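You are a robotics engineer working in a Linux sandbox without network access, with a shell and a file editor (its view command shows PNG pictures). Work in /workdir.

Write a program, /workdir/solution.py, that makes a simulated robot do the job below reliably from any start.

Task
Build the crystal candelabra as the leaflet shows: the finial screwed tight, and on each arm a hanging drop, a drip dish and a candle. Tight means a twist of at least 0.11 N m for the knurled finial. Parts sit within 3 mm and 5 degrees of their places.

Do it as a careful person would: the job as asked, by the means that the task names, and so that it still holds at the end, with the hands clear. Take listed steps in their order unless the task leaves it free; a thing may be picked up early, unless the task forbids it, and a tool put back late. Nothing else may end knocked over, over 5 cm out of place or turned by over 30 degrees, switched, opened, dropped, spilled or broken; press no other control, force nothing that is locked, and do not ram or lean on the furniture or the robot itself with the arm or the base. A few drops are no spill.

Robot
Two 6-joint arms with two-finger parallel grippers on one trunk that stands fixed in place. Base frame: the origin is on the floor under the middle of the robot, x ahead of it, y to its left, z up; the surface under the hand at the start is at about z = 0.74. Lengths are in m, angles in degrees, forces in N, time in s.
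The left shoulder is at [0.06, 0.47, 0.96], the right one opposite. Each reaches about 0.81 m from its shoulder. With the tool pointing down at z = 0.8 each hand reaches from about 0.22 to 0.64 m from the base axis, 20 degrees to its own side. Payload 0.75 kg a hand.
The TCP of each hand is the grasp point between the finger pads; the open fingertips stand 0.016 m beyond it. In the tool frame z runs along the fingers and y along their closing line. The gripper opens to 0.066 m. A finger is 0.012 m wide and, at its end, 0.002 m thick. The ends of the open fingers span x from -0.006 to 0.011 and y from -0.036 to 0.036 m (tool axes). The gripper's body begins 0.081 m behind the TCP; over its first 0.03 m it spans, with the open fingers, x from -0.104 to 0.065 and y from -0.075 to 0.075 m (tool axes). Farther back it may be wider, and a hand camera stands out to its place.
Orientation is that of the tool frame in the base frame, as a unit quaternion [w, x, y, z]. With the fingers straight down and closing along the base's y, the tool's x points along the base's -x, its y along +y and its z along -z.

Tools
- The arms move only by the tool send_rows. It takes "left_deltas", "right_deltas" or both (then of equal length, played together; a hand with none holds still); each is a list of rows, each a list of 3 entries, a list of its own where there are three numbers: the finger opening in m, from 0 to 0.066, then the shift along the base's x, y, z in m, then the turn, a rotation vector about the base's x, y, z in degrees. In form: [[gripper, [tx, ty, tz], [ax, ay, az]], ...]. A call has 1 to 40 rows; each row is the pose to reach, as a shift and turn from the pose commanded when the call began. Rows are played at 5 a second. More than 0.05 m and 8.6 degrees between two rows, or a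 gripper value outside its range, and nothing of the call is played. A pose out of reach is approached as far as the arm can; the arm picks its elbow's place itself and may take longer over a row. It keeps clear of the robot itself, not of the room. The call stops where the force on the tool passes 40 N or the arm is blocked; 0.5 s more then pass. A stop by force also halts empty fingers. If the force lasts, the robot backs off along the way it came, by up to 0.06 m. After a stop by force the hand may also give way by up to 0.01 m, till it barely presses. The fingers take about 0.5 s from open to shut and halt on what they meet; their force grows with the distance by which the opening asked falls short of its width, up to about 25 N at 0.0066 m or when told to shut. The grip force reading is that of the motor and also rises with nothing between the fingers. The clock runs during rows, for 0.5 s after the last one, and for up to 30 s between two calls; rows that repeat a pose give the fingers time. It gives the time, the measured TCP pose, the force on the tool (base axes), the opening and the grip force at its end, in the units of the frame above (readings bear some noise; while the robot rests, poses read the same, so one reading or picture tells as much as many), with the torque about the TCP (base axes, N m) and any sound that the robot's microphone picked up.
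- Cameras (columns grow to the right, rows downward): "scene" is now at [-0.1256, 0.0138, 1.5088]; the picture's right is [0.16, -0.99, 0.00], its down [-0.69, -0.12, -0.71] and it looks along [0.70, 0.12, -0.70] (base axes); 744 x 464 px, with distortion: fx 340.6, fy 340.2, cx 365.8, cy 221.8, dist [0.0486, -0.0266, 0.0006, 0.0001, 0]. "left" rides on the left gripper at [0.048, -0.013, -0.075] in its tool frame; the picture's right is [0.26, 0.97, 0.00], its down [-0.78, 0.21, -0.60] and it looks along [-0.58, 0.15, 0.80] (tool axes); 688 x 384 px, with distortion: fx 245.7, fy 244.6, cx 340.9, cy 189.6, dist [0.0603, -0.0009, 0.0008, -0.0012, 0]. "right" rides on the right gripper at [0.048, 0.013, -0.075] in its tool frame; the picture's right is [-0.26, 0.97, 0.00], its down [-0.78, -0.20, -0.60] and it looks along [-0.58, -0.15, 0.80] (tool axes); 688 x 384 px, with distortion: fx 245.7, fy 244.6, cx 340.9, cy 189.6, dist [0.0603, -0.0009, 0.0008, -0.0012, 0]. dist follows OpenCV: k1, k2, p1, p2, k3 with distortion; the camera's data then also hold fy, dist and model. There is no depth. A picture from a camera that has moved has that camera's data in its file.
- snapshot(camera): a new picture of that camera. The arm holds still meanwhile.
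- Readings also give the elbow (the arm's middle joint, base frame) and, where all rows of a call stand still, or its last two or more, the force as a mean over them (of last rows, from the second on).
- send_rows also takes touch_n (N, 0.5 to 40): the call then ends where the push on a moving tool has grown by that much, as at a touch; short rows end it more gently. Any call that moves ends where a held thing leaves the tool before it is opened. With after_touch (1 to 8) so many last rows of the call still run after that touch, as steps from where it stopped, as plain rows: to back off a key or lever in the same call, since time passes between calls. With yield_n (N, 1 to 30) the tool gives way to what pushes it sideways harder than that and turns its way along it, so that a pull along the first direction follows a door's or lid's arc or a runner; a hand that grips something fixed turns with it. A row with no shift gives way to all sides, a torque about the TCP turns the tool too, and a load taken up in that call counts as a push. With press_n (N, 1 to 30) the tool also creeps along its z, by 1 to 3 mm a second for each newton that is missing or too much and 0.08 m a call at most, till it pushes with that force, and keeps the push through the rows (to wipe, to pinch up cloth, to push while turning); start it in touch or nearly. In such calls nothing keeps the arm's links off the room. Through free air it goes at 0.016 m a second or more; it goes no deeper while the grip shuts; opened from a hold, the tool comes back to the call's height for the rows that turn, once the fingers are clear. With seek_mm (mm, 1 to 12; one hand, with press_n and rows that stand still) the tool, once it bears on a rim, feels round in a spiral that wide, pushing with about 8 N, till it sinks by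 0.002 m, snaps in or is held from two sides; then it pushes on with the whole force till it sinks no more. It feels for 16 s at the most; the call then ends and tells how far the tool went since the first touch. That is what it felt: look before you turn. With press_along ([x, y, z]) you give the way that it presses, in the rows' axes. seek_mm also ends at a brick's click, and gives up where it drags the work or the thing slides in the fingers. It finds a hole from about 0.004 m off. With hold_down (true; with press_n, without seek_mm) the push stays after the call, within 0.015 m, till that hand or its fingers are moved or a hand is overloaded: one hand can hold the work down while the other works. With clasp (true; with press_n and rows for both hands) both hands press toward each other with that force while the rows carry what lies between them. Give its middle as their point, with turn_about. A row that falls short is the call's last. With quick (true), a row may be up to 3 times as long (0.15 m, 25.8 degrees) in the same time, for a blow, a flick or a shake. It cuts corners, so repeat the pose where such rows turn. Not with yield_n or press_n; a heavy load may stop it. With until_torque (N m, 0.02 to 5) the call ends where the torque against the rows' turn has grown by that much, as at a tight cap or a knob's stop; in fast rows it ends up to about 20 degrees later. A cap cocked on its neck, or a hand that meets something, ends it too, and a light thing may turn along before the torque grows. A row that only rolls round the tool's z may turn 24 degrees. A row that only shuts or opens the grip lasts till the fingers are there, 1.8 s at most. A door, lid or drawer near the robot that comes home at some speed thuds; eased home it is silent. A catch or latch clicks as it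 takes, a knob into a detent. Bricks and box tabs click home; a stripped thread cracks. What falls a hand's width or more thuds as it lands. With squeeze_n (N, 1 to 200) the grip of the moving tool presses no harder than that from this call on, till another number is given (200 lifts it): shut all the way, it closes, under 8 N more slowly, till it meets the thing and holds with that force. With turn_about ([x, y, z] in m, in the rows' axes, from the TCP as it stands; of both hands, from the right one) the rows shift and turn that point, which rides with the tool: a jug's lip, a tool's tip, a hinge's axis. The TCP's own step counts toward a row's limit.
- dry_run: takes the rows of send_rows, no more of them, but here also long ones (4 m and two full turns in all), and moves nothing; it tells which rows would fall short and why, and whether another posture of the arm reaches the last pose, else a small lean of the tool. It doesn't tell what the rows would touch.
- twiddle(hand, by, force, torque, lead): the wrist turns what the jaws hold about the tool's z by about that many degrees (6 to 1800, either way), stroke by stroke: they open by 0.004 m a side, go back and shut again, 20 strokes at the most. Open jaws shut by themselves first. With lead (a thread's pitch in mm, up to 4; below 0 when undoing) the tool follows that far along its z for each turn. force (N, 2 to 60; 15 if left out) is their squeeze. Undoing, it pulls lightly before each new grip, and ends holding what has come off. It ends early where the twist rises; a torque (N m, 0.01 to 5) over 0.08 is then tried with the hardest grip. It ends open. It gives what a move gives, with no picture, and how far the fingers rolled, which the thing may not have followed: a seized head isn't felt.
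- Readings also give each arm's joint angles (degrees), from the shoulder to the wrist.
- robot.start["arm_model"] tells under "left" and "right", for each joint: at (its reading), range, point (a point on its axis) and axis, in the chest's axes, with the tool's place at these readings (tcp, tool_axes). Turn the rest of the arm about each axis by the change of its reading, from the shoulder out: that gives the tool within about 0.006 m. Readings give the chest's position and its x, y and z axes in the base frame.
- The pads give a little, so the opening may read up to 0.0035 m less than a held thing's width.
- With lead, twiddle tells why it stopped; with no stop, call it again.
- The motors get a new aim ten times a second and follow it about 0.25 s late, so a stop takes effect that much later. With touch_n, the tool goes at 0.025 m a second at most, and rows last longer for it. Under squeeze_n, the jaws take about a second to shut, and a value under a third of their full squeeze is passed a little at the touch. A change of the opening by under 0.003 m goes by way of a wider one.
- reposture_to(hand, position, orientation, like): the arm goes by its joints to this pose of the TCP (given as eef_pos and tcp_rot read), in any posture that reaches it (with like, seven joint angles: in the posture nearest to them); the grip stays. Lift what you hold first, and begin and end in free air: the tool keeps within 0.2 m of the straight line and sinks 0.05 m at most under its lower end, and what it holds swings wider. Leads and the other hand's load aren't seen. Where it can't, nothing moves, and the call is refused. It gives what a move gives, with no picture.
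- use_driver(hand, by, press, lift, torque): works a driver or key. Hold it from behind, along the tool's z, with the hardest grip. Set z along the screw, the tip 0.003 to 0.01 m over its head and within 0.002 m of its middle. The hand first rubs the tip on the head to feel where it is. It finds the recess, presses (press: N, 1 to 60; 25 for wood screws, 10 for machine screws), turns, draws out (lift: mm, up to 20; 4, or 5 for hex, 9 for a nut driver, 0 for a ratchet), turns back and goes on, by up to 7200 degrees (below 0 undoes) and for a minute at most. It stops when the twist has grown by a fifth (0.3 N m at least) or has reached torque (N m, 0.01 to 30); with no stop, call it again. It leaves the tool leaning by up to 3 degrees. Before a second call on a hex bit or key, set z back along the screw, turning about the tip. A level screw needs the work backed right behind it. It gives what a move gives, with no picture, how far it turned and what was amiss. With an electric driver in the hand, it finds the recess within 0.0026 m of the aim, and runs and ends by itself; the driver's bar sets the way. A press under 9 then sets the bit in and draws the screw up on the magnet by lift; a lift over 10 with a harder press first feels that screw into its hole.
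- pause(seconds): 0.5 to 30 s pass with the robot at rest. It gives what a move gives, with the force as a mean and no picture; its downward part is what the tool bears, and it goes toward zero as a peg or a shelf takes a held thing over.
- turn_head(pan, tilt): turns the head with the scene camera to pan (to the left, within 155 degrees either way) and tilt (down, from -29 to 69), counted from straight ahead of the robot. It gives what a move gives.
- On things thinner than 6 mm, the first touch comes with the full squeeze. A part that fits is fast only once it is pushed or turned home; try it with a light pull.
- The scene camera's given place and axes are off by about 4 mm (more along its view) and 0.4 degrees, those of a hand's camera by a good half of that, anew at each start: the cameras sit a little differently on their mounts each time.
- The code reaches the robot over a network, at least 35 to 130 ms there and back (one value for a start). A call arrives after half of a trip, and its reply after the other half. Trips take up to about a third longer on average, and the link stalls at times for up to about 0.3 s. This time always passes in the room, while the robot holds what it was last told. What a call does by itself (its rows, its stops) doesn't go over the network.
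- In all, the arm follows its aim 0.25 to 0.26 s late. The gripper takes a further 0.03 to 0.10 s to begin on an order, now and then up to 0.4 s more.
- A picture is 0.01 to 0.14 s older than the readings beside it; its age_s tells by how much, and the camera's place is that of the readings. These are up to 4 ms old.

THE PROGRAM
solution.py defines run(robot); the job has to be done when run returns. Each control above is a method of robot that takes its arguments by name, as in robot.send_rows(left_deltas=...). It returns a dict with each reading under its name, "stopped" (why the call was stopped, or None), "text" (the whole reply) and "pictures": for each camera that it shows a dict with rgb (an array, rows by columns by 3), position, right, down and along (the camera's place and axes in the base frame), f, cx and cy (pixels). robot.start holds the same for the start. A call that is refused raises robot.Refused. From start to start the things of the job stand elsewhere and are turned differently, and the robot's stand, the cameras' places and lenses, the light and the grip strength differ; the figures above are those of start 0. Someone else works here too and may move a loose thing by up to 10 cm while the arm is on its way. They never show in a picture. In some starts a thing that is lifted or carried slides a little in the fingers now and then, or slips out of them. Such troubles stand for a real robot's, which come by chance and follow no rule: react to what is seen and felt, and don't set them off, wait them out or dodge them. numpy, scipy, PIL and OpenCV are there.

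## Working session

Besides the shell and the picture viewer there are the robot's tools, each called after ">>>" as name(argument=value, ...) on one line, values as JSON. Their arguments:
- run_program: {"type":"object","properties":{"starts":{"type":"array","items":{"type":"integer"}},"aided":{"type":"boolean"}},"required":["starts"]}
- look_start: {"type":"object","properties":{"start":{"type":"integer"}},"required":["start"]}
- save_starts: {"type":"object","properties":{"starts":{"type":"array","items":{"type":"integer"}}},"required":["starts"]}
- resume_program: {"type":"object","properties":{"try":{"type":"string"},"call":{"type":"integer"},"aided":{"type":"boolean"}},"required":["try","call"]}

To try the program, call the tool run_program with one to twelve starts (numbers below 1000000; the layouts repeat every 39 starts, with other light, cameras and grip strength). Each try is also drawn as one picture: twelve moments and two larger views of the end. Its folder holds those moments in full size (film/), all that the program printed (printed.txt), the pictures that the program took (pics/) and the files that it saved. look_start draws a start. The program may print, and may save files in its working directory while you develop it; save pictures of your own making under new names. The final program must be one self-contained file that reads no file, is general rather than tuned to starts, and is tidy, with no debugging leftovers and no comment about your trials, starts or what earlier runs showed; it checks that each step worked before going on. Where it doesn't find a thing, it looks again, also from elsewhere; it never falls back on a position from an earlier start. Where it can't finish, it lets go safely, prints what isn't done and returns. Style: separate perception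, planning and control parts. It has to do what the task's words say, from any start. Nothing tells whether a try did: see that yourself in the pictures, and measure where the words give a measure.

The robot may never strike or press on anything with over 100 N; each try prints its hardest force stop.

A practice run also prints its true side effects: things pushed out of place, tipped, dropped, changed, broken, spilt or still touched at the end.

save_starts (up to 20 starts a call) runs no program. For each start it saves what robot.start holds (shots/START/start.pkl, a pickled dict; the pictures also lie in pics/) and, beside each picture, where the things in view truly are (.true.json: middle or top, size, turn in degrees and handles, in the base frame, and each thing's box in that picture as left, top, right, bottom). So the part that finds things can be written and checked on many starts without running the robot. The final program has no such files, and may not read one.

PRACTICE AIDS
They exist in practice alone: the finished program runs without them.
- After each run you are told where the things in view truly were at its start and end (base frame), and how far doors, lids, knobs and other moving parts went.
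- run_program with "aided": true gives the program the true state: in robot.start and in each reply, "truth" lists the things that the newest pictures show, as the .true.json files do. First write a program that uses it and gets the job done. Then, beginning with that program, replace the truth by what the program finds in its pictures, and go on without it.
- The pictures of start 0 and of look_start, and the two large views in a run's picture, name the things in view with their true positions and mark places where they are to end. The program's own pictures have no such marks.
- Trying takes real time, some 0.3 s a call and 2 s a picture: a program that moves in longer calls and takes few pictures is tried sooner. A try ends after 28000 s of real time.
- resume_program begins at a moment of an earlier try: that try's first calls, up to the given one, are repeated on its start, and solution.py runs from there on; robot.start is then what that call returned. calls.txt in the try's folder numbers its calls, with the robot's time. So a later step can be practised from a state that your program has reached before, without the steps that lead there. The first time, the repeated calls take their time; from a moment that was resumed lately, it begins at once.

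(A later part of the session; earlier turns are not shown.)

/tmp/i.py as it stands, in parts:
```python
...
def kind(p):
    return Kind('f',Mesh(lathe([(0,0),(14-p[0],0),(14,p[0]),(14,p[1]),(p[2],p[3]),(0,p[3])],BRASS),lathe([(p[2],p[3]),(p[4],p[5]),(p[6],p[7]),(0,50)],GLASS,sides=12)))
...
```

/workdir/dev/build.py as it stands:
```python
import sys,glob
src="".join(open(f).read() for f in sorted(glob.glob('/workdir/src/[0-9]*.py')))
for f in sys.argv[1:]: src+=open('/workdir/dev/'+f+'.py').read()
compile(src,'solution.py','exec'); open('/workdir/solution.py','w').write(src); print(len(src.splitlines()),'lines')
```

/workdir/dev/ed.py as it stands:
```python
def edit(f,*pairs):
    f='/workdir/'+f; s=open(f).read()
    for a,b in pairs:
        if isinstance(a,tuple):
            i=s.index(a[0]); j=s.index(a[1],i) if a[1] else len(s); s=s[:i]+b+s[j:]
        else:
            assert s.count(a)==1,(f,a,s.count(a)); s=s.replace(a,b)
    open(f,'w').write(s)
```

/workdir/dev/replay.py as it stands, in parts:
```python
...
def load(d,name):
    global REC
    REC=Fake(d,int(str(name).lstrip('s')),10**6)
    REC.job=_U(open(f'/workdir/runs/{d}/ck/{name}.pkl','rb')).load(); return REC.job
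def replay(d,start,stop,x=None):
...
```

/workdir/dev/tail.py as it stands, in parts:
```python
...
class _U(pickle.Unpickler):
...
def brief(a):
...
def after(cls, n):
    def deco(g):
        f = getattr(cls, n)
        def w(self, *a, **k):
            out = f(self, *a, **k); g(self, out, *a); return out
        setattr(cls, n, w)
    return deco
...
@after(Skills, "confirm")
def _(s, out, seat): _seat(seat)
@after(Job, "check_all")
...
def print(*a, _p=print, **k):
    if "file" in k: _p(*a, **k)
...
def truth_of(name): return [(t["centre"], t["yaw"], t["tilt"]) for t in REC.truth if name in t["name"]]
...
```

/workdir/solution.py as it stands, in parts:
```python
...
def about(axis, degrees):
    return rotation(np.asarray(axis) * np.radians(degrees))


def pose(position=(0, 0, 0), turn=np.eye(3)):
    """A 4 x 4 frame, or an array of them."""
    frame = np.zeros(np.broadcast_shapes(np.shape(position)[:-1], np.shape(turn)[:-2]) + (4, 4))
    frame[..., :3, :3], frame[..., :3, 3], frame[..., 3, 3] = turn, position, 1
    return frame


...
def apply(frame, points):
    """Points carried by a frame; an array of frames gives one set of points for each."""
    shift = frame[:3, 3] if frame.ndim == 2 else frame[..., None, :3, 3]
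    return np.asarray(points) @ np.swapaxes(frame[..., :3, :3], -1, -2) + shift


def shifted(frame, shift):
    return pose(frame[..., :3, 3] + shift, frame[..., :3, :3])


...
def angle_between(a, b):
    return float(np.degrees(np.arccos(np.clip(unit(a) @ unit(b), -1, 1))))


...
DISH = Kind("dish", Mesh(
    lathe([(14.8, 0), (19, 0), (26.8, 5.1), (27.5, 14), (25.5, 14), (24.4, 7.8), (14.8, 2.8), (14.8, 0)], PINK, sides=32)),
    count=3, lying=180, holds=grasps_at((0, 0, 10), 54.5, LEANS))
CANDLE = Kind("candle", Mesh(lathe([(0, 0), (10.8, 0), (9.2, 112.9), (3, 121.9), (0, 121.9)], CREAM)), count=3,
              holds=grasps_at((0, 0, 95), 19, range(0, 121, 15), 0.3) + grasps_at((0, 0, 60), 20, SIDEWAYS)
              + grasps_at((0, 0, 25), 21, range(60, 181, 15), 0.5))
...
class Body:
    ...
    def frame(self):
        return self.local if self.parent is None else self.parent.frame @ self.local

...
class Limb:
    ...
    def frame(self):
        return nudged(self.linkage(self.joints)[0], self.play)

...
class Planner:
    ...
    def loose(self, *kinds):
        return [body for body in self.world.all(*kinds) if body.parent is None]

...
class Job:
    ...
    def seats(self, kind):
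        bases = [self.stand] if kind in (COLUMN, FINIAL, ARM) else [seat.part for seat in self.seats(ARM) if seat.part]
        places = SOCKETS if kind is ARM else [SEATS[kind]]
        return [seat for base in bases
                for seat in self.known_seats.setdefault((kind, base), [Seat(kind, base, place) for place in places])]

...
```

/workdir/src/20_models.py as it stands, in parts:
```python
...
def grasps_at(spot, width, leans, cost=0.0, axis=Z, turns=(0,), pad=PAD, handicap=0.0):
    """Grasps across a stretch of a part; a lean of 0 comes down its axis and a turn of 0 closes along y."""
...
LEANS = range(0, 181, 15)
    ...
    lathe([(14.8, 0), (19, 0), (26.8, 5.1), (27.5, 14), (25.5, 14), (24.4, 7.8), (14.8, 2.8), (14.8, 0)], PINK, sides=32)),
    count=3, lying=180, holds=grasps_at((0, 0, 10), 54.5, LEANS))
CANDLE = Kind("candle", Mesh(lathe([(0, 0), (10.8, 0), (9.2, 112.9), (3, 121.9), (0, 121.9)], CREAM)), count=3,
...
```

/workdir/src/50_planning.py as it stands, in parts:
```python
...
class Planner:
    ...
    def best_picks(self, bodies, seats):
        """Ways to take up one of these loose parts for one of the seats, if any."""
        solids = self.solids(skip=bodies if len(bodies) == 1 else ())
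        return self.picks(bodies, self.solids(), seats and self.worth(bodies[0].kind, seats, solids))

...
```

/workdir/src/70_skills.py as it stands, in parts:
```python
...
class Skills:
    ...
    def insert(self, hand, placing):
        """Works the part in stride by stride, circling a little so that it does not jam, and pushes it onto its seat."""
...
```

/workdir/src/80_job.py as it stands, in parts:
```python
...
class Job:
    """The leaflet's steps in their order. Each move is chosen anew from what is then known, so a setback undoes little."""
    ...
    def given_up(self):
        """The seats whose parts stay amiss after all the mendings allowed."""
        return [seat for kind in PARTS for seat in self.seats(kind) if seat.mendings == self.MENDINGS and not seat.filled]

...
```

```bash
cd /workdir; cat > dev/x7.py <<'E'

RESUME, UNTIL = ("025_start152", 464), CANDLE
_steps = steps
def steps(job):
    for body in job.planner.loose(DISH):
        middle = DISH.mesh.middle
        turn = body.frame[:3, :3] @ about(X, 180)
        body.local = pose(apply(body.frame, middle) - turn @ middle, turn)
    _steps(job)
@after(Skills, "leave")
def _(s, out, hand, p): LOG("  TRUTH", truth_of("dish"), truth_of("drop"))
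@after(Skills, "take")
def _(s, out, *a): LOG("  TRUTH", truth_of("dish"), truth_of("drop"), truth_of("arm"))
E
python dev/build.py tail x7
```

```text
3253 lines
```

>>> resume_program(try="025_start152", call=464, aided=true)

```text
start 152: the program ran to its end; ended at 1173 s after 2 calls; force stops 0; side effects: none; picture: runs/030_start152/film.png
truly, at the start (base frame, m): candelabra stand middle [0.493, 0.072, 0.857], turned -59.0 degrees; scroll arm middle [0.39, 0.42, 0.769], turned -96.0 degrees; crystal drop middle [0.316, -0.127, 0.794], turned -88.0 degrees; pink drip dish middle [0.324, -0.006, 0.747], turned 70.0 degrees; cream candle middle [0.526, -0.12, 0.815], turned -88.0 degrees; scroll arm middle [0.438, 0.396, 0.804], turned -88.0 degrees; crystal drop middle [0.319, -0.207, 0.794], turned -88.0 degrees; pink drip dish middle [0.614, -0.318, 0.753], turned 175.0 degrees; cream candle middle [0.529, -0.2, 0.815], turned -88.0 degrees; scroll arm middle [0.538, 0.4, 0.804], turned -88.0 degrees; crystal drop middle [0.322, -0.287, 0.794], turned -88.0 degrees; pink drip dish middle [0.386, -0.145, 0.761], turned 19.0 degrees; cream candle middle [0.531, -0.28, 0.815], turned -88.0 degrees; pink glass column middle [0.472, 0.285, 0.792], turned 179.0 degrees; knurled finial middle [0.465, 0.217, 0.765], turned 178.0 degrees; candle board middle [0.429, -0.203, 0.764], turned -88.0 degrees
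truly, at the end (base frame, m): candelabra stand middle [0.434, 0.103, 0.857], turned -56.0 degrees; scroll arm middle [0.441, 0.011, 0.876], turned -86.0 degrees; crystal drop middle [0.444, -0.046, 0.847], turned -2.0 degrees; pink drip dish middle [0.324, -0.006, 0.747], turned 70.0 degrees; cream candle middle [0.526, -0.12, 0.815], turned -88.0 degrees; scroll arm middle [0.511, 0.155, 0.876], turned 34.0 degrees; crystal drop middle [0.557, 0.188, 0.847], turned -75.0 degrees; pink drip dish middle [0.614, -0.318, 0.753], turned 175.0 degrees; cream candle middle [0.529, -0.2, 0.815], turned -88.0 degrees; scroll arm middle [0.351, 0.144, 0.876], turned 154.0 degrees; crystal drop middle [0.3, 0.168, 0.847], turned -147.0 degrees; pink drip dish middle [0.386, -0.145, 0.761], turned 19.0 degrees; cream candle middle [0.531, -0.28, 0.815], turned -88.0 degrees; pink glass column middle [0.434, 0.104, 0.91], turned 74.0 degrees; knurled finial middle [0.434, 0.103, 0.988], turned -147.0 degrees; arm board middle [0.437, 0.433, 0.764], turned -88.0 degrees
AttributeError("Can't get local object 'steps.<locals>.<lambda>'")
```

```bash
cd /workdir; python - <<'E'
import sys; sys.path.insert(0,'dev')
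from ed import edit
edit('dev/x7.py',('RESUME, UNTIL = ("025_start152", 464), CANDLE\n','''RESUME, UNTIL = ("025_start152", 464), None
_undone = Job.undone
Job.undone = lambda job: {k: n for k, n in _undone(job).items() if k is not CANDLE}
Job.check_all = lambda job: setattr(job, "checked", True)
MAXCALLS, MAXWALL = 330, 900
'''))
E
python dev/build.py tail x7
```

```text
3257 lines
```

>>> resume_program(try="025_start152", call=464, aided=true)

```text
start 152: the program ran to its end; ended at 1639 s after 207 calls; force stops 0; side effects: none; picture: runs/031_start152/film.png
truly, at the start (base frame, m): candelabra stand middle [0.493, 0.072, 0.857], turned -59.0 degrees; scroll arm middle [0.39, 0.42, 0.769], turned -96.0 degrees; crystal drop middle [0.316, -0.127, 0.794], turned -88.0 degrees; pink drip dish middle [0.324, -0.006, 0.747], turned 70.0 degrees; cream candle middle [0.526, -0.12, 0.815], turned -88.0 degrees; scroll arm middle [0.438, 0.396, 0.804], turned -88.0 degrees; crystal drop middle [0.319, -0.207, 0.794], turned -88.0 degrees; pink drip dish middle [0.614, -0.318, 0.753], turned 175.0 degrees; cream candle middle [0.529, -0.2, 0.815], turned -88.0 degrees; scroll arm middle [0.538, 0.4, 0.804], turned -88.0 degrees; crystal drop middle [0.322, -0.287, 0.794], turned -88.0 degrees; pink drip dish middle [0.386, -0.145, 0.761], turned 19.0 degrees; cream candle middle [0.531, -0.28, 0.815], turned -88.0 degrees; pink glass column middle [0.472, 0.285, 0.792], turned 179.0 degrees; knurled finial middle [0.465, 0.217, 0.765], turned 178.0 degrees; candle board middle [0.429, -0.203, 0.764], turned -88.0 degrees
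truly, at the end (base frame, m): candelabra stand middle [0.434, 0.103, 0.857], turned -56.0 degrees; scroll arm middle [0.441, 0.011, 0.875], turned -86.0 degrees; crystal drop middle [0.444, -0.046, 0.847], turned -2.0 degrees; pink drip dish middle [0.324, -0.006, 0.747], turned 70.0 degrees; cream candle middle [0.526, -0.12, 0.815], turned -88.0 degrees; scroll arm middle [0.511, 0.155, 0.876], turned 34.0 degrees; crystal drop middle [0.558, 0.188, 0.847], turned -76.0 degrees; pink drip dish middle [0.442, -0.004, 0.896], turned 65.0 degrees; cream candle middle [0.529, -0.2, 0.815], turned -88.0 degrees; scroll arm middle [0.351, 0.144, 0.876], turned 154.0 degrees; crystal drop middle [0.3, 0.168, 0.847], turned -147.0 degrees; pink drip dish middle [0.337, 0.15, 0.896], turned 42.0 degrees; cream candle middle [0.531, -0.28, 0.815], turned -88.0 degrees; pink glass column middle [0.434, 0.104, 0.91], turned 74.0 degrees; knurled finial middle [0.434, 0.103, 0.988], turned -147.0 degrees; arm board middle [0.437, 0.433, 0.764], turned -88.0 degrees
Setback('the next step failed too often')
```

```bash
cd /workdir; d=$(ls -d runs/03*_start152 | tail -1); echo $d; grep -v "  look\|slide err\|press err\|checkpoint\|  grip" $d/log.txt | cut -c1-260 | head -170
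```

```text
runs/031_start152
[464] > take ['dish21', 'dish22', 'dish23']  cpu1
[465] > close_in right dish21 <right c4.7 w54 h0.0 lean150 tool12 at[0.616, -0.315, 0.76]> cpu2
[474]   TRUTH [([0.324, -0.006, 0.747], 70.0, 0), ([0.612, -0.318, 0.802], 175.0, 19), ([0.386, -0.145, 0.761], 19.0, 0)] [([0.444, -0.046, 0.847], -2.0, 2), ([0.557, 0.188, 0.847], -75.0, 2), ([0.3, 0.168, 0.847], -147.0, 2)] [([0.441, 0.011, 0.876], -86.0, 2
[474] > pass_on right <left c0.8 w54 h0.0 lean15 tool101 at[0.355, -0.19, 1.016]>  cpu3
[476]   reconsider dish21 0 []
[478] > close_in left dish21 <left c0.8 w54 h0.0 lean15 tool101 at[0.354, -0.189, 1.018]> cpu5
[491] > put left <left c0.2 w54 h0.0 lean15 tool16 at[0.522, 0.166, 0.909]> cpu6
[493]   witness 142 dist 0.22 way 74 own 111
[496]   reconsider dish21 0 []
[496]   WATCH dish21  offset [0.2, 0.2, 44.6] depth -18.7 tilt [2.2, -1.7, 0.0]
[499]   reconsider dish21 0 []
[499]   WATCH dish21  offset [-0.2, 0.9, 29.9] depth -4.0 tilt [0.2, -0.1, 0.0]
[502]   reconsider dish21 0 []
[502]   WATCH dish21  offset [0.8, 1.5, 23.2] depth 2.7 tilt [2.8, -2.3, 0.0]
[502] > insert left dish21 cpu16
[505]   reconsider dish21 0.40139570133946184 ['w0.01 m0.40 tilt2']
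[505]   WATCH dish21  offset [0.4, 1.1, -2.4] depth 28.3 tilt [-0.1, -0.2, 0.0]
[505] > leave left dish21 cpu20
[510]   seated? dish21 [0.5, 1.4, -12.9] lean 1.0 misses 0 False
[510]   TRUTH [([0.324, -0.006, 0.747], 70.0, 0), ([0.522, 0.165, 0.887], 2.0, 177), ([0.386, -0.145, 0.761], 19.0, 0)] [([0.444, -0.046, 0.847], -2.0, 2), ([0.557, 0.188, 0.847], -75.0, 2), ([0.3, 0.168, 0.847], -147.0, 2)]
[510] > confirm dish21  cpu20
[510] > inspect     dish21 cpu20
[515] > inspect     dish21 cpu21
[519] SETBACK the dish is not on its seat
[519] > take ['dish21']  cpu23
[521] > close_in left dish21 <left c2.9 w54 h0.0 lean165 tool17 at[0.521, 0.166, 0.894]> cpu23
[530]   TRUTH [([0.324, -0.006, 0.747], 70.0, 0), ([0.524, 0.164, 0.937], 2.0, 178), ([0.386, -0.145, 0.761], 19.0, 0)] [([0.444, -0.046, 0.847], -2.0, 2), ([0.557, 0.188, 0.847], -75.0, 2), ([0.3, 0.168, 0.847], -147.0, 2)] [([0.441, 0.011, 0.876], -86.0, 2),
[530] > pass_on left <right c0.7 w54 h0.0 lean15 tool84 at[0.357, 0.089, 1.018]>  cpu25
[534] > close_in right dish21 <right c0.7 w54 h0.0 lean15 tool83 at[0.357, 0.09, 1.02]> cpu26
[547] > put right <right c0.2 w54 h0.0 lean15 tool16 at[0.442, -0.001, 0.908]> cpu27
[549]   witness 68 dist 0.28 way 81 own 92
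[552]   WATCH dish21  offset [-1.7, -2.4, 40.0] depth -14.1 tilt [0.2, 0.8, 0.0]
[555]   WATCH dish21  offset [0.3, -1.2, 31.2] depth -5.3 tilt [0.1, -0.3, 0.0]
[559]   WATCH dish21  offset [1.0, -1.7, 23.1] depth 2.8 tilt [-0.4, -0.7, 0.0]
[559] > insert right dish21 cpu30
[562]   WATCH dish21  offset [-0.5, -0.3, 0.1] depth 25.8 tilt [-0.4, -0.3, 0.0]
[562] > leave right dish21 cpu31
[567]   seated? dish21 [-0.7, 0.2, -0.1] lean 0.6 misses 0 True
[567]   TRUTH [([0.324, -0.006, 0.747], 70.0, 0), ([0.442, -0.004, 0.896], 65.0, 2), ([0.386, -0.145, 0.761], 19.0, 0)] [([0.444, -0.046, 0.847], -2.0, 2), ([0.557, 0.188, 0.847], -75.0, 2), ([0.3, 0.168, 0.847], -147.0, 2)]
[567] > take ['dish22', 'dish23']  cpu32
[569] > close_in right dish23 <right c5.4 w54 h0.0 lean180 tool1 at[0.382, -0.144, 0.767]> cpu32
[578]   TRUTH [([0.324, -0.006, 0.747], 70.0, 0), ([0.442, -0.004, 0.896], 65.0, 2), ([0.384, -0.144, 0.811], 18.0, 1)] [([0.444, -0.046, 0.847], -2.0, 2), ([0.557, 0.188, 0.847], -75.0, 2), ([0.3, 0.168, 0.847], -147.0, 2)] [([0.441, 0.011, 0.876], -86.0, 2),
[578] > pass_on right <left c0.8 w54 h0.0 lean15 tool84 at[0.361, 0.111, 1.017]>  cpu34
[582] > close_in left dish23 <left c0.8 w54 h0.0 lean15 tool84 at[0.361, 0.111, 1.02]> cpu35
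[585]   reconsider dish23 0 []
[595]   reconsider dish23 0 []
[596] > put left <left c0.2 w54 h0.0 lean15 tool17 at[0.522, 0.166, 0.91]> cpu40
[598]   witness 144 dist 0.22 way 74 own 112
[601]   reconsider dish23 0 []
[601]   WATCH dish23  offset [0.6, -0.8, 46.1] depth -20.2 tilt [4.1, -2.8, 0.0]
[604]   reconsider dish23 0 []
[604]   WATCH dish23  offset [1.3, 0.5, 30.2] depth -4.3 tilt [0.0, -0.2, 0.0]
[607]   reconsider dish23 0 []
[607]   WATCH dish23  offset [0.6, 1.4, 23.6] depth 2.3 tilt [0.8, -0.8, 0.0]
[607] > insert left dish23 cpu52
[610]   reconsider dish23 0.4091231360671242 ['w0.05 m0.41 tilt1', 'w0.05 m0.41 tilt1', 'w0.03 m0.41 tilt1', 'w0.01 m0.40 tilt2']
[610]   WATCH dish23  offset [-0.4, -1.0, -2.0] depth 27.9 tilt [-0.0, -0.4, 0.0]
[610] > leave left dish23 cpu55
[615]   seated? dish23 [0.2, 0.5, -12.7] lean 1.1 misses 0 False
[615]   TRUTH [([0.324, -0.006, 0.747], 70.0, 0), ([0.442, -0.004, 0.896], 65.0, 2), ([0.523, 0.164, 0.887], -4.0, 177)] [([0.444, -0.046, 0.847], -2.0, 2), ([0.557, 0.188, 0.847], -75.0, 2), ([0.3, 0.168, 0.847], -147.0, 2)]
[615] > confirm dish23  cpu56
[615] > inspect     dish23 cpu56
[620] > inspect     dish23 cpu57
[624] SETBACK the dish is not on its seat
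[624] > take ['dish23']  cpu58
[626] > close_in left dish23 <left c3.2 w54 h0.0 lean165 tool17 at[0.522, 0.166, 0.894]> cpu58
[634]   TRUTH [([0.324, -0.006, 0.747], 70.0, 0), ([0.442, -0.004, 0.896], 65.0, 2), ([0.524, 0.165, 0.937], -4.0, 179)] [([0.444, -0.046, 0.847], -2.0, 2), ([0.558, 0.187, 0.847], -76.0, 2), ([0.3, 0.168, 0.847], -147.0, 2)] [([0.441, 0.011, 0.875], -86.0, 2)
[634] > pass_on left <right c1.1 w54 h0.0 lean45 tool70 at[0.358, 0.089, 1.019]>  cpu60
[637] > close_in right dish23 <right c1.1 w54 h0.0 lean45 tool71 at[0.358, 0.089, 1.019]> cpu60
[648] > put right <right c0.4 w54 h0.0 lean44 tool45 at[0.334, 0.152, 0.909]> cpu62
[650]   witness 246 dist 0.17 way 68 own 116
[653]   WATCH dish23  offset [0.8, -0.8, 45.8] depth -19.9 tilt [-0.2, -0.6, 0.0]
[656]   WATCH dish23  offset [0.8, 0.7, 32.7] depth -6.8 tilt [0.0, -0.2, 0.0]
[660]   WATCH dish23  offset [0.6, 1.2, 18.3] depth 7.6 tilt [1.0, -0.2, 0.0]
[660] > insert right dish23 cpu64
[663]   WATCH dish23  offset [0.3, -0.2, 2.0] depth 23.9 tilt [-0.1, -0.1, 0.0]
[666]   WATCH dish23  offset [-0.2, -0.2, -0.2] depth 26.1 tilt [0.1, 0.0, 0.0]
[666] > leave right dish23 cpu65
[671]   seated? dish23 [-0.2, 0.3, -0.0] lean 0.3 misses 0 True
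[671]   TRUTH [([0.324, -0.006, 0.747], 70.0, 0), ([0.442, -0.004, 0.896], 65.0, 2), ([0.337, 0.15, 0.896], 42.0, 2)] [([0.444, -0.046, 0.847], -2.0, 2), ([0.558, 0.188, 0.847], -76.0, 2), ([0.3, 0.168, 0.847], -147.0, 2)]
[671] > take ['dish22']  cpu94
[671] SETBACK no arm finds a free way there
[671] > take ['dish22']  cpu123
[671] SETBACK no arm finds a free way there
[671] > take ['dish22']  cpu149
[671] SETBACK no arm finds a free way there
[671] > take ['dish22']  cpu176
[671] SETBACK no arm finds a free way there
[671] > take ['dish22']  cpu199
[671] SETBACK no arm finds a free way there
[671] > take ['dish22']  cpu224
[671] SETBACK no arm finds a free way there
[671] > take ['dish22']  cpu252
[671] SETBACK no arm finds a free way there
[671] > take ['dish22']  cpu278
[671] SETBACK no arm finds a free way there
[671] > take ['dish22']  cpu306
[671] SETBACK no arm finds a free way there
[671] > take ['dish22']  cpu334
[671] SETBACK no arm finds a free way there
[671] > take ['dish22']  cpu359
[671] SETBACK no arm finds a free way there
[671] > take ['dish22']  cpu385
[671] SETBACK no arm finds a free way there
[671] > take ['dish22']  cpu410
[671] SETBACK no arm finds a free way there
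[671] > take ['dish22']  cpu434
[671] SETBACK no arm finds a free way there
[671] > take ['dish22']  cpu459
[671] SETBACK no arm finds a free way there
[671] > take ['dish22']  cpu483
[671] SETBACK no arm finds a free way there
[671] SETBACK the next step failed too often
[671] Traceback (most recent call last):
  File "solution.py", line 3223, in run
    steps(job)
    ~~~~~^^^^^
  File "solution.py", line 3253, in steps
    _steps(job)
    ~~~~~~^^^^^
  File "solution.py", line 3214, in steps
    job.build()
    ~~~~~~~~~^^
  File "solution.py", line 2911, in build
    raise Setback("the next step failed too often")
<run_path>.Setback: the next step failed too often

[672] Traceback (most recent call last):
  File "solution.py", line 3227, in run
    try: job.wind_up(); REC.snapshot(camera="scene")
         ~~~~~~~~~~~^^
  File "solution.py", line 3055, in wind_up
    self.skills.park(*self.skills.hands.values())
    ~~~~~~~~~~~~~~~~^^^^^^^^^^^^^^^^^^^^^^^^^^^^^
  File "solution.py", line 2392, in park
    self.go(hand, parked(hand.side))
    ~~~~~~~^^^^^^^^^^^^^^^^^^^^^^^^^
  File "solution.py", line 2386, in go
    hand.follow(path)
    ~~~~~~~~~~~^^^^^^
  File "solution.py", line 2247, in follow
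    self.drive(commands[1:] + commands[-1:] * 2 + [self.aim(last)])
    ~~~~~~~~~~^^^^^^^^^^^^^^^^^^^^^^^^^^^^^^^^^^^^^^^^^^^^^^^^^^^^^
  File "solution.py", line 2234, in drive
    reason = self.play(commands)
  File "solution.py", line 2220, in play
    reply = self.rig.call("send_rows", **{f"{self.side}_deltas": rows}, **options)
  File "solution.py", line 2325, in call
    reply = getattr(self.robot, name)(**arguments)
  File "solution.py", line 3087, in f
    if s.count - s.first > MAXCALLS or time.time() - s.t0 > MAXWALL: raise TimeoutError('budget')
                                                                     ^^^^^^^^^^^^^^^^^^^^^^^^^^^^
TimeoutError: budget

[672] END Setback('the next step failed too often') cpu484
```

```bash
cd /workdir; python dev/build.py; export OMP_NUM_THREADS=1 OPENBLAS_NUM_THREADS=1; cat > /tmp/q.py <<'E'
import sys; sys.argv=['x']; sys.path.insert(0,'/workdir/dev')
exec(open('/workdir/dev/replay.py').read().split("if __name__")[0])
job=load('031_start152',671); p=job.planner; body=p.loose(DISH)[0]
free=[s for s in job.seats(DISH) if s.part is None]
print(body.middle.round(3), angle_between(body.frame[:3,2],Z), body.sure)
for name in ('flipped','upright'):
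    o=p.best_picks([body],free); print(name,len(o),[brief(c) for c,_ in o[:3]])
    middle=DISH.mesh.middle; turn=body.frame[:3,:3]@about(X,180); body.local=pose(apply(body.frame,middle)-turn@middle,turn)
E
timeout 120 python /tmp/q.py; sed -n '/def rate/,/def cheapest/p' src/50_planning.py; sed -n '/def gaps/,/def travel_gaps/p' src/50_planning.py; sed -n '/def freeing_site/,/def stand_holds/p' src/50_planning.py
```

```text
3067 lines
    def rate(self, limb, grasps, stages, solids):
        """The cost of each grasp at each of its tool frames; these are the first of the stages that the hand must pass."""
        tools = stages[0]
        joints, room = limb.joints_for(np.array(stages))
        swing = np.abs(joints - joints[0]).max((0, -1))
        room = np.where(swing < 45, room.min(0), -1)
        gaps = np.full(room.shape, -1.0)
        openings = np.array([grasp.opening for grasp in grasps])[:, None]
        for opening in np.unique(openings):
            chosen = np.argwhere((room > 1) & (openings == opening))
            gaps[tuple(chosen.T)] = 1
            for stage in joints:
                if len(chosen):
                    which = tuple(chosen.T)
                    gaps[which] = np.minimum(gaps[which], self.arm_gaps(limb, stage[which], opening, solids))
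                    chosen = chosen[gaps[which] > 0.001]
        costs = (np.array([grasp.cost for grasp in grasps])[:, None] + 3 * shortfall(gaps, 0.012) ** 2
                 + 2 * shortfall(room, 14) ** 2 + swing / 40 + 0.4 * (1 + tools[..., 2, 2]) + 0.6 * np.maximum(tools[..., 2, 0], 0))
        return np.where(gaps > 0.001, costs, np.inf)

    @staticmethod
    def cheapest(limb, grasps, costs, tools, seat=None):
    def gaps(centres, radii, solids, room=None):
        """For each set of spheres, the least gap to the solids and the room; wide gaps are not told exactly."""
        points, radii = centres.reshape(-1, 3), np.broadcast_to(radii, centres.shape[:-1]).ravel()
        gaps = np.full(len(points), 0.03) if room is None else room.distance(points) - radii
        low, high, squares = points.min(0), points.max(0), (points ** 2).sum(1)
        for kind, frame in solids:
            middle, reach = apply(frame, kind.mesh.middle), kind.mesh.radius + 0.03 + radii.max()
            if (middle > low - reach).all() and (middle < high + reach).all():
                near = np.flatnonzero(squares - 2 * points @ middle + middle @ middle < reach ** 2)
                gaps[near] = np.minimum(gaps[near], kind.distance(apply(inverse(frame), points[near])) - radii[near])
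        return gaps.reshape(centres.shape[:-1]).min(-1)

    def arm_gaps(self, limb, joints, opening, solids):
        """The arm's least gap to the room, the solids and its own forearm, for an array of postures."""
        centres, radii = limb.spheres(joints, opening)
        own = np.linalg.norm(centres[..., -7:-3, :] - centres[..., -11:-10, :], axis=-1).min(-1) - 0.066
        return np.minimum(self.gaps(centres, radii, solids, self.room), np.where(own > 0, 1, own))

    def travel_gaps(self, limb, joints, opening):
    def freeing_site(self, stand, bodies, kinds):
        """Where the stand should go so that one of these parts can be taken up; None if that is not needed or of no help."""
        now = min_cost(self.picks(bodies, self.solids()))
        if now < RELAY_COST + 2:
            return None
        options = [(now, None)]
        ways = turns_about(2, np.arange(0, 360, 30)) @ X
        for shift, effort in zip(*self.possible_shifts(stand, np.concatenate([far * ways for far in (0.04, 0.07, 0.1)]))):
            goal = shifted(stand.frame, shift)
            if not self.sweeps(stand, shift) and not set(self.in_the_way(stand, goal)) & set(bodies):
                short = shift - 0.01 * unit(shift)
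                cost = min_cost(self.picks(bodies, self.solids(stand) + [(STAND, shifted(stand.frame, short))]
                                           + self.mounted(stand, short)))
                if cost < RELAY_COST + 4:
                    options.append((cost + 3 * effort + min_cost(self.stand_holds(stand, goal)) / 2
                                    + min(self.outlook(goal, kinds), 16) / 4, goal))
        return min(options, key=lambda option: option[0])[1]

    def stand_holds(self, stand, goal, skip=()):
Traceback (most recent call last):
  File "/tmp/q.py", line 3, in <module>
    job=load('031_start152',671); p=job.planner; body=p.loose(DISH)[0]
  File "<string>", line 38, in load
  File "<string>", line 11, in __init__
  File "/workdir/dev/lib.py", line 24, in load_calls
    assert k['camera'] in p,(p,k); o['pictures'][k['camera']]['file']=p
           ^^^^^^^^^^^^^^^^
AssertionError: ('/workdir/runs/031_start152/pics/528_right.png', {'camera': 'left'})
```

```bash
cd /workdir; export OMP_NUM_THREADS=1 OPENBLAS_NUM_THREADS=1; cat > /tmp/q.py <<'E'
import sys,glob
OFFLINE=True
for _f in sorted(glob.glob('/workdir/src/[0-9]*.py'))+['/workdir/dev/tail.py']: exec(compile(open(_f).read(),_f,'exec'))
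job=_U(open('/workdir/runs/031_start152/ck/671.pkl','rb')).load(); p=job.planner; body=p.loose(DISH)[0]
free=[s for s in job.seats(DISH) if s.part is None]
print(body.middle.round(4).tolist(), angle_between(body.frame[:3,2],Z), body.sure, file=sys.stdout)
for name in ('flipped','upright'):
    o=p.best_picks([body],free); print(name,len(o),[brief(c) for c,_ in o[:3]], file=sys.stdout)
    middle=DISH.mesh.middle; turn=body.frame[:3,:3]@about(X,180); body.local=pose(apply(body.frame,middle)-turn@middle,turn)
print(len(DISH.grasps), sorted({round(angle_between(g.frame[:3,2],-Z)) for g in DISH.grasps}), file=sys.stdout)
for z in (0.747,0.748,0.749,0.751):
    body.local=pose((0.3,-0.35,z+0.007),about(X,180)); o=p.best_picks([body],free); print('flipped in the open',z,len(o),[brief(c) for c,_ in o[:2]], file=sys.stdout)
E
timeout 150 python /tmp/q.py; sed -n '/^def finger_section/,/^def working_hand/p' src/20_models.py; sed -n '/^class Room/,/^class Planner/p' src/50_planning.py
```

```text
[0.3231, -0.0047, 0.7483] 179.75682372736617 True
flipped 0 []
upright 10 ['<left c1.6 w54 h0.0 lean0 tool0 at[0.325, -0.007, 0.759]>', '<left c1.6 w54 h0.0 lean0 tool0 at[0.325, -0.007, 0.759]>', '<left c1.9 w54 h0.0 lean15 tool15 at[0.323, -0.006, 0.76]>']
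26 [0, 15, 30, 45, 60, 75, 90, 105, 120, 135, 150, 165, 180]
flipped in the open 0.747 0 []
flipped in the open 0.748 0 []
flipped in the open 0.749 0 []
flipped in the open 0.751 2 ['<right c6.7 w54 h0.0 lean180 tool0 at[0.301, -0.347, 0.756]>', '<right c6.7 w54 h0.0 lean180 tool0 at[0.301, -0.347, 0.756]>']
def finger_section(z):
    """The least and greatest x and y of a finger at the tool's z; y counts outward from the jaw's opening."""
    back = np.minimum((FINGER_TIP - z) / 0.07, 1)
    return tuple(MM * (tip + back * (root - tip)) for tip, root in ((-1, -25), (9, 23), (0, 6.5), (2, 31)))


def finger_spheres():
    spheres = []
    for z in np.array([13.5, 9, 3, -4, -12, -21, -32, -45, -60]) * MM:
        x0, x1, y0, y1 = finger_section(z)
        radius = (y1 - y0) / 2
        spheres += [(x, y0 + radius, z, radius + 0.02 * (FINGER_TIP - z)) for x in np.linspace(x0 + radius, x1 - radius, 3)]
    return np.array(spheres)


FINGER = finger_spheres()
HOUSING = MM * np.array([(x, y, -94, 25) for x in (-11, 11) for y in (-56, -28, 0, 28, 56)]
                        + [(48, -10, -86, 20), (48, 10, -86, 20), (-48, 0, -122, 25), (-87, 0, -117, 37),
                           (0, 0, -135, 36), (0, 0, -168, 36), (0, 0, -200, 38)])


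def hand_spheres(opening):
    """Spheres (x, y, z, radius) that cover the gripper, in the tool frame; the fingers' come first."""
    finger = FINGER + [0, opening / 2, 0, 0]
    return np.r_[finger, finger * [1, -1, 1, 1], HOUSING]


def working_hand(width):
class Room:
    """Free space: off the table, the leaflet and the robot's mounts, and not far outside the area between robot and work."""
    CORNER, STEP, SHAPE = np.array([-0.3, -1.0]), 0.01, (130, 200)

    def __init__(self):
        self.area, self.inside, self.floor = np.zeros(self.SHAPE, np.uint8), None, TABLE
        self.leaflet = pose(10 * X)

    def cover(self, points):
        points = np.r_[points, [shoulder(side) for side in SIDES]]
        cells = np.rint((points[:, :2] - self.CORNER) / self.STEP).astype(np.int32)
        cv2.fillConvexPoly(self.area, cv2.convexHull(cells[:, ::-1].copy()), 1)
        self.inside = self.STEP * (ndimage.distance_transform_edt(self.area) - ndimage.distance_transform_edt(1 - self.area))

    def distance(self, points):
        x, y, z = points.T
        cells = np.clip(np.rint((points[:, :2] - self.CORNER) / self.STEP).astype(int), 0, np.array(self.SHAPE) - 1)
        zone = self.inside[cells[:, 0], cells[:, 1]] + np.minimum(0.04 + 0.5 * (z - TABLE), 0.12)
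        platform = np.maximum(x - PLATFORM_EDGE, z - PLATFORM_TOP)
        mounts = np.maximum(np.hypot(x - 0.06, np.abs(y) - 0.47) - 0.11, z - 1.0)
        behind, across, up = apply(inverse(self.leaflet), points).T
        leaflet = np.max([-behind, np.abs(across) - LEAFLET_HALF, up - LEAFLET_HEIGHT], axis=0) - 0.008
        return np.min([z - self.floor, zone, platform, mounts, leaflet], axis=0)


class Planner:
```

```bash
cd /workdir; export OMP_NUM_THREADS=1 OPENBLAS_NUM_THREADS=1; python - <<'E'
import sys; sys.path.insert(0,'dev')
from ed import edit
edit('src/20_models.py',('''holds=grasps_at((0, 0, 10), 54.5, LEANS))''','''holds=grasps_at((0, 0, 10), 54.5, LEANS) + grasps_at((0, 0, 4), 54.5, range(150, 181, 15), 1.0))'''))
E
python dev/build.py; (timeout 130 python dev/dry.py 19 > /tmp/dry1 2>&1 &) ; timeout 100 python /tmp/q.py; python dev/tidy.py; timeout 100 python dev/dry.py 8 | tail -3; sleep 5; tail -3 /tmp/dry1; python dev/build.py; diff backup/solution_028.py solution.py; awk 'length>140' solution.py | wc -l
```

```text
3067 lines
[0.3231, -0.0047, 0.7483] 179.75682372736617 True
flipped 10 ['<right c6.1 w54 h0.0 lean180 tool0 at[0.321, -0.002, 0.759]>', '<right c6.1 w54 h0.0 lean180 tool0 at[0.321, -0.002, 0.759]>', '<right c6.5 w54 h0.0 lean165 tool15 at[0.324, -0.005, 0.76]>']
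upright 10 ['<left c1.6 w54 h0.0 lean0 tool0 at[0.325, -0.007, 0.759]>', '<left c1.6 w54 h0.0 lean0 tool0 at[0.325, -0.007, 0.759]>', '<left c1.9 w54 h0.0 lean15 tool15 at[0.323, -0.006, 0.76]>']
32 [0, 15, 30, 45, 60, 75, 90, 105, 120, 135, 150, 165, 180]
flipped in the open 0.747 6 ['<right c7.0 w54 h0.0 lean165 tool15 at[0.3, -0.351, 0.759]>', '<right c7.1 w54 h0.0 lean165 tool15 at[0.3, -0.345, 0.757]>']
flipped in the open 0.748 6 ['<right c6.6 w54 h0.0 lean165 tool15 at[0.3, -0.351, 0.76]>', '<right c6.7 w54 h0.0 lean165 tool15 at[0.3, -0.345, 0.758]>']
flipped in the open 0.749 6 ['<right c6.3 w54 h0.0 lean165 tool15 at[0.3, -0.351, 0.761]>', '<right c6.4 w54 h0.0 lean165 tool15 at[0.3, -0.345, 0.759]>']
flipped in the open 0.751 8 ['<right c5.7 w54 h0.0 lean165 tool15 at[0.3, -0.351, 0.763]>', '<right c5.8 w54 h0.0 lean165 tool15 at[0.3, -0.345, 0.761]>']
unused local votes layer
unused local votes layer
unused name layer 1323
unused name layer 1324
3067 lines; longest 138 >120: 104 >130: 16
                            ~^^^^^^^^^^^^^^^
TypeError: _() takes 3 positional arguments but 4 were given
 missing [] calls 189 rows 1942 pass 0 down 1 slide 1 nowit 0 noroute 0 tight 0 cpu17 []
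                            ~^^^^^^^^^^^^^^^
TypeError: _() takes 3 positional arguments but 4 were given
 missing [] calls 142 rows 1595 pass 0 down 0 slide 0 nowit 0 noroute 0 tight 0 cpu11 []
3067 lines
390c390
<     count=3, lying=180, holds=grasps_at((0, 0, 10), 54.5, LEANS))
---
>     count=3, lying=180, holds=grasps_at((0, 0, 10), 54.5, LEANS) + grasps_at((0, 0, 4), 54.5, range(150, 181, 15), 1.0))
407a408
> UPENDED = pose(0.005 * Z, about(X, 180))  # how a dish lies on its seat if it is upside down
1386c1387,1388
<         odd = afloat + kind.round * (fit.frame[2, 2] < -0.7) + 2 * ramp(fit.glass, 0.45, 0.15)
---
>         on_its_head = kind.round and fit.frame[2, 2] < -0.7
>         odd = afloat + on_its_head * (2 - afloat) + 2 * ramp(fit.glass, 0.45, 0.15)
1551a1554,1558
>     def upended(self):
>         """A dish looks much the same both ways up, but sinks far below its seat when it is upside down."""
>         return self.kind is DISH and self.misfit[0][2] < -0.0045
> 
>     @property
1638a1646,1650
>     def perched(self, seats):
>         """The loose parts that lie on these seats, and so bar them."""
>         return [body for seat in seats for body in self.loose(seat.kind)
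>                 if length(body.middle - apply(seat.frame, seat.kind.mesh.middle)) < 0.05]
> 
2781c2793
<     def confirm(self, seat):
---
>     def confirm(self, seat, removable):
2791c2803,2806
<             found = search.reconsider(body, [rest, *search.lookalikes(body.kind, rest)[:1]]) > 0.48
---
>             others = [rest @ UPENDED] if body.kind is DISH else search.lookalikes(body.kind, rest)[:1]
>             found = search.reconsider(body, [rest, *others]) > 0.48
>         if removable and seat.upended:
>             self.world.place(body, seat.rest @ UPENDED, SEATED[DISH])
2882a2898,2901
>     def given_up(self):
>         """The seats whose parts stay amiss after all the mendings allowed."""
>         return [seat for kind in PARTS for seat in self.seats(kind) if seat.mendings == self.MENDINGS and not seat.filled]
> 
2959c2978
<             self.fetch(self.planner.loose(kind), free)
---
>             self.fetch(self.planner.perched(free) or self.planner.loose(kind), free)
3009,3012c3028,3030
<         if self.skills.confirm(seat) or seat.kind is FINIAL and not self.tight:
<             seat.done = True
<         elif seat.mendings == self.MENDINGS:
<             print(f"A {seat.kind.name} goes in no farther; it may not sit quite right.")
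---
>         above = self.seats(PARTS[PARTS.index(seat.kind) + 1]) if seat.kind in (COLUMN, ARM, DISH) else []
>         removable = not any(other.part for other in above)
>         if self.skills.confirm(seat, removable) or seat.kind is FINIAL and not self.tight or seat.mendings == self.MENDINGS:
3017d3034
<             above = self.seats(PARTS[PARTS.index(seat.kind) + 1]) if seat.kind in (COLUMN, ARM, DISH) else []
3019c3036
<             self.skills.mend(seat, not any(other.part for other in above))
---
>             self.skills.mend(seat, removable)
3046c3063,3064
<         print("The candelabra is built.")
---
>         amiss = ", ".join(f"a {seat.kind.name}" for seat in job.given_up())
>         print(f"All parts are mounted, but not done: {amiss} would not sit right." if amiss else "The candelabra is built.")
0
```

```bash
cd /workdir; export OMP_NUM_THREADS=1 OPENBLAS_NUM_THREADS=1; sed -i 's/^def _(s, out, seat): _seat(seat)/def _(s, out, seat, *a): _seat(seat)/' dev/tail.py; grep -n "confirm" dev/dry.py; (timeout 170 python dev/dry.py 19 > /tmp/dry1 2>&1 &) ; timeout 170 python dev/dry.py 8 | tail -4; for i in $(seq 40); do pgrep -f dry.py >/dev/null || break; sleep 2; done; tail -4 /tmp/dry1; python - <<'E'
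import sys,glob
OFFLINE=True
for _f in sorted(glob.glob('/workdir/src/[0-9]*.py'))+['/workdir/dev/tail.py']: exec(compile(open(_f).read(),_f,'exec'))
job=_U(open('/workdir/runs/031_start152/ck/671.pkl','rb')).load()
print('given up:',job.given_up(), file=sys.stdout)
s=[s for s in job.seats(DISH) if s.part][0]; s.mendings=3; s.part.local=shifted(s.part.local,-0.01*Z); print([x.kind.name for x in job.given_up()], s.upended, file=sys.stdout)
E
python dev/build.py; cp solution.py backup/solution_032.py; rm -rf backup/src_032; cp -r src backup/src_032
```

```text
8 ok missing [] calls 681 rows 5914 pass 5 down 1 slide 1 nowit 0 noroute 0 tight 0 cpu82 []
19 ok missing [] calls 569 rows 5291 pass 0 down 0 slide 0 nowit 0 noroute 0 tight 1 cpu63 []
given up: []
['dish'] True
3067 lines
```

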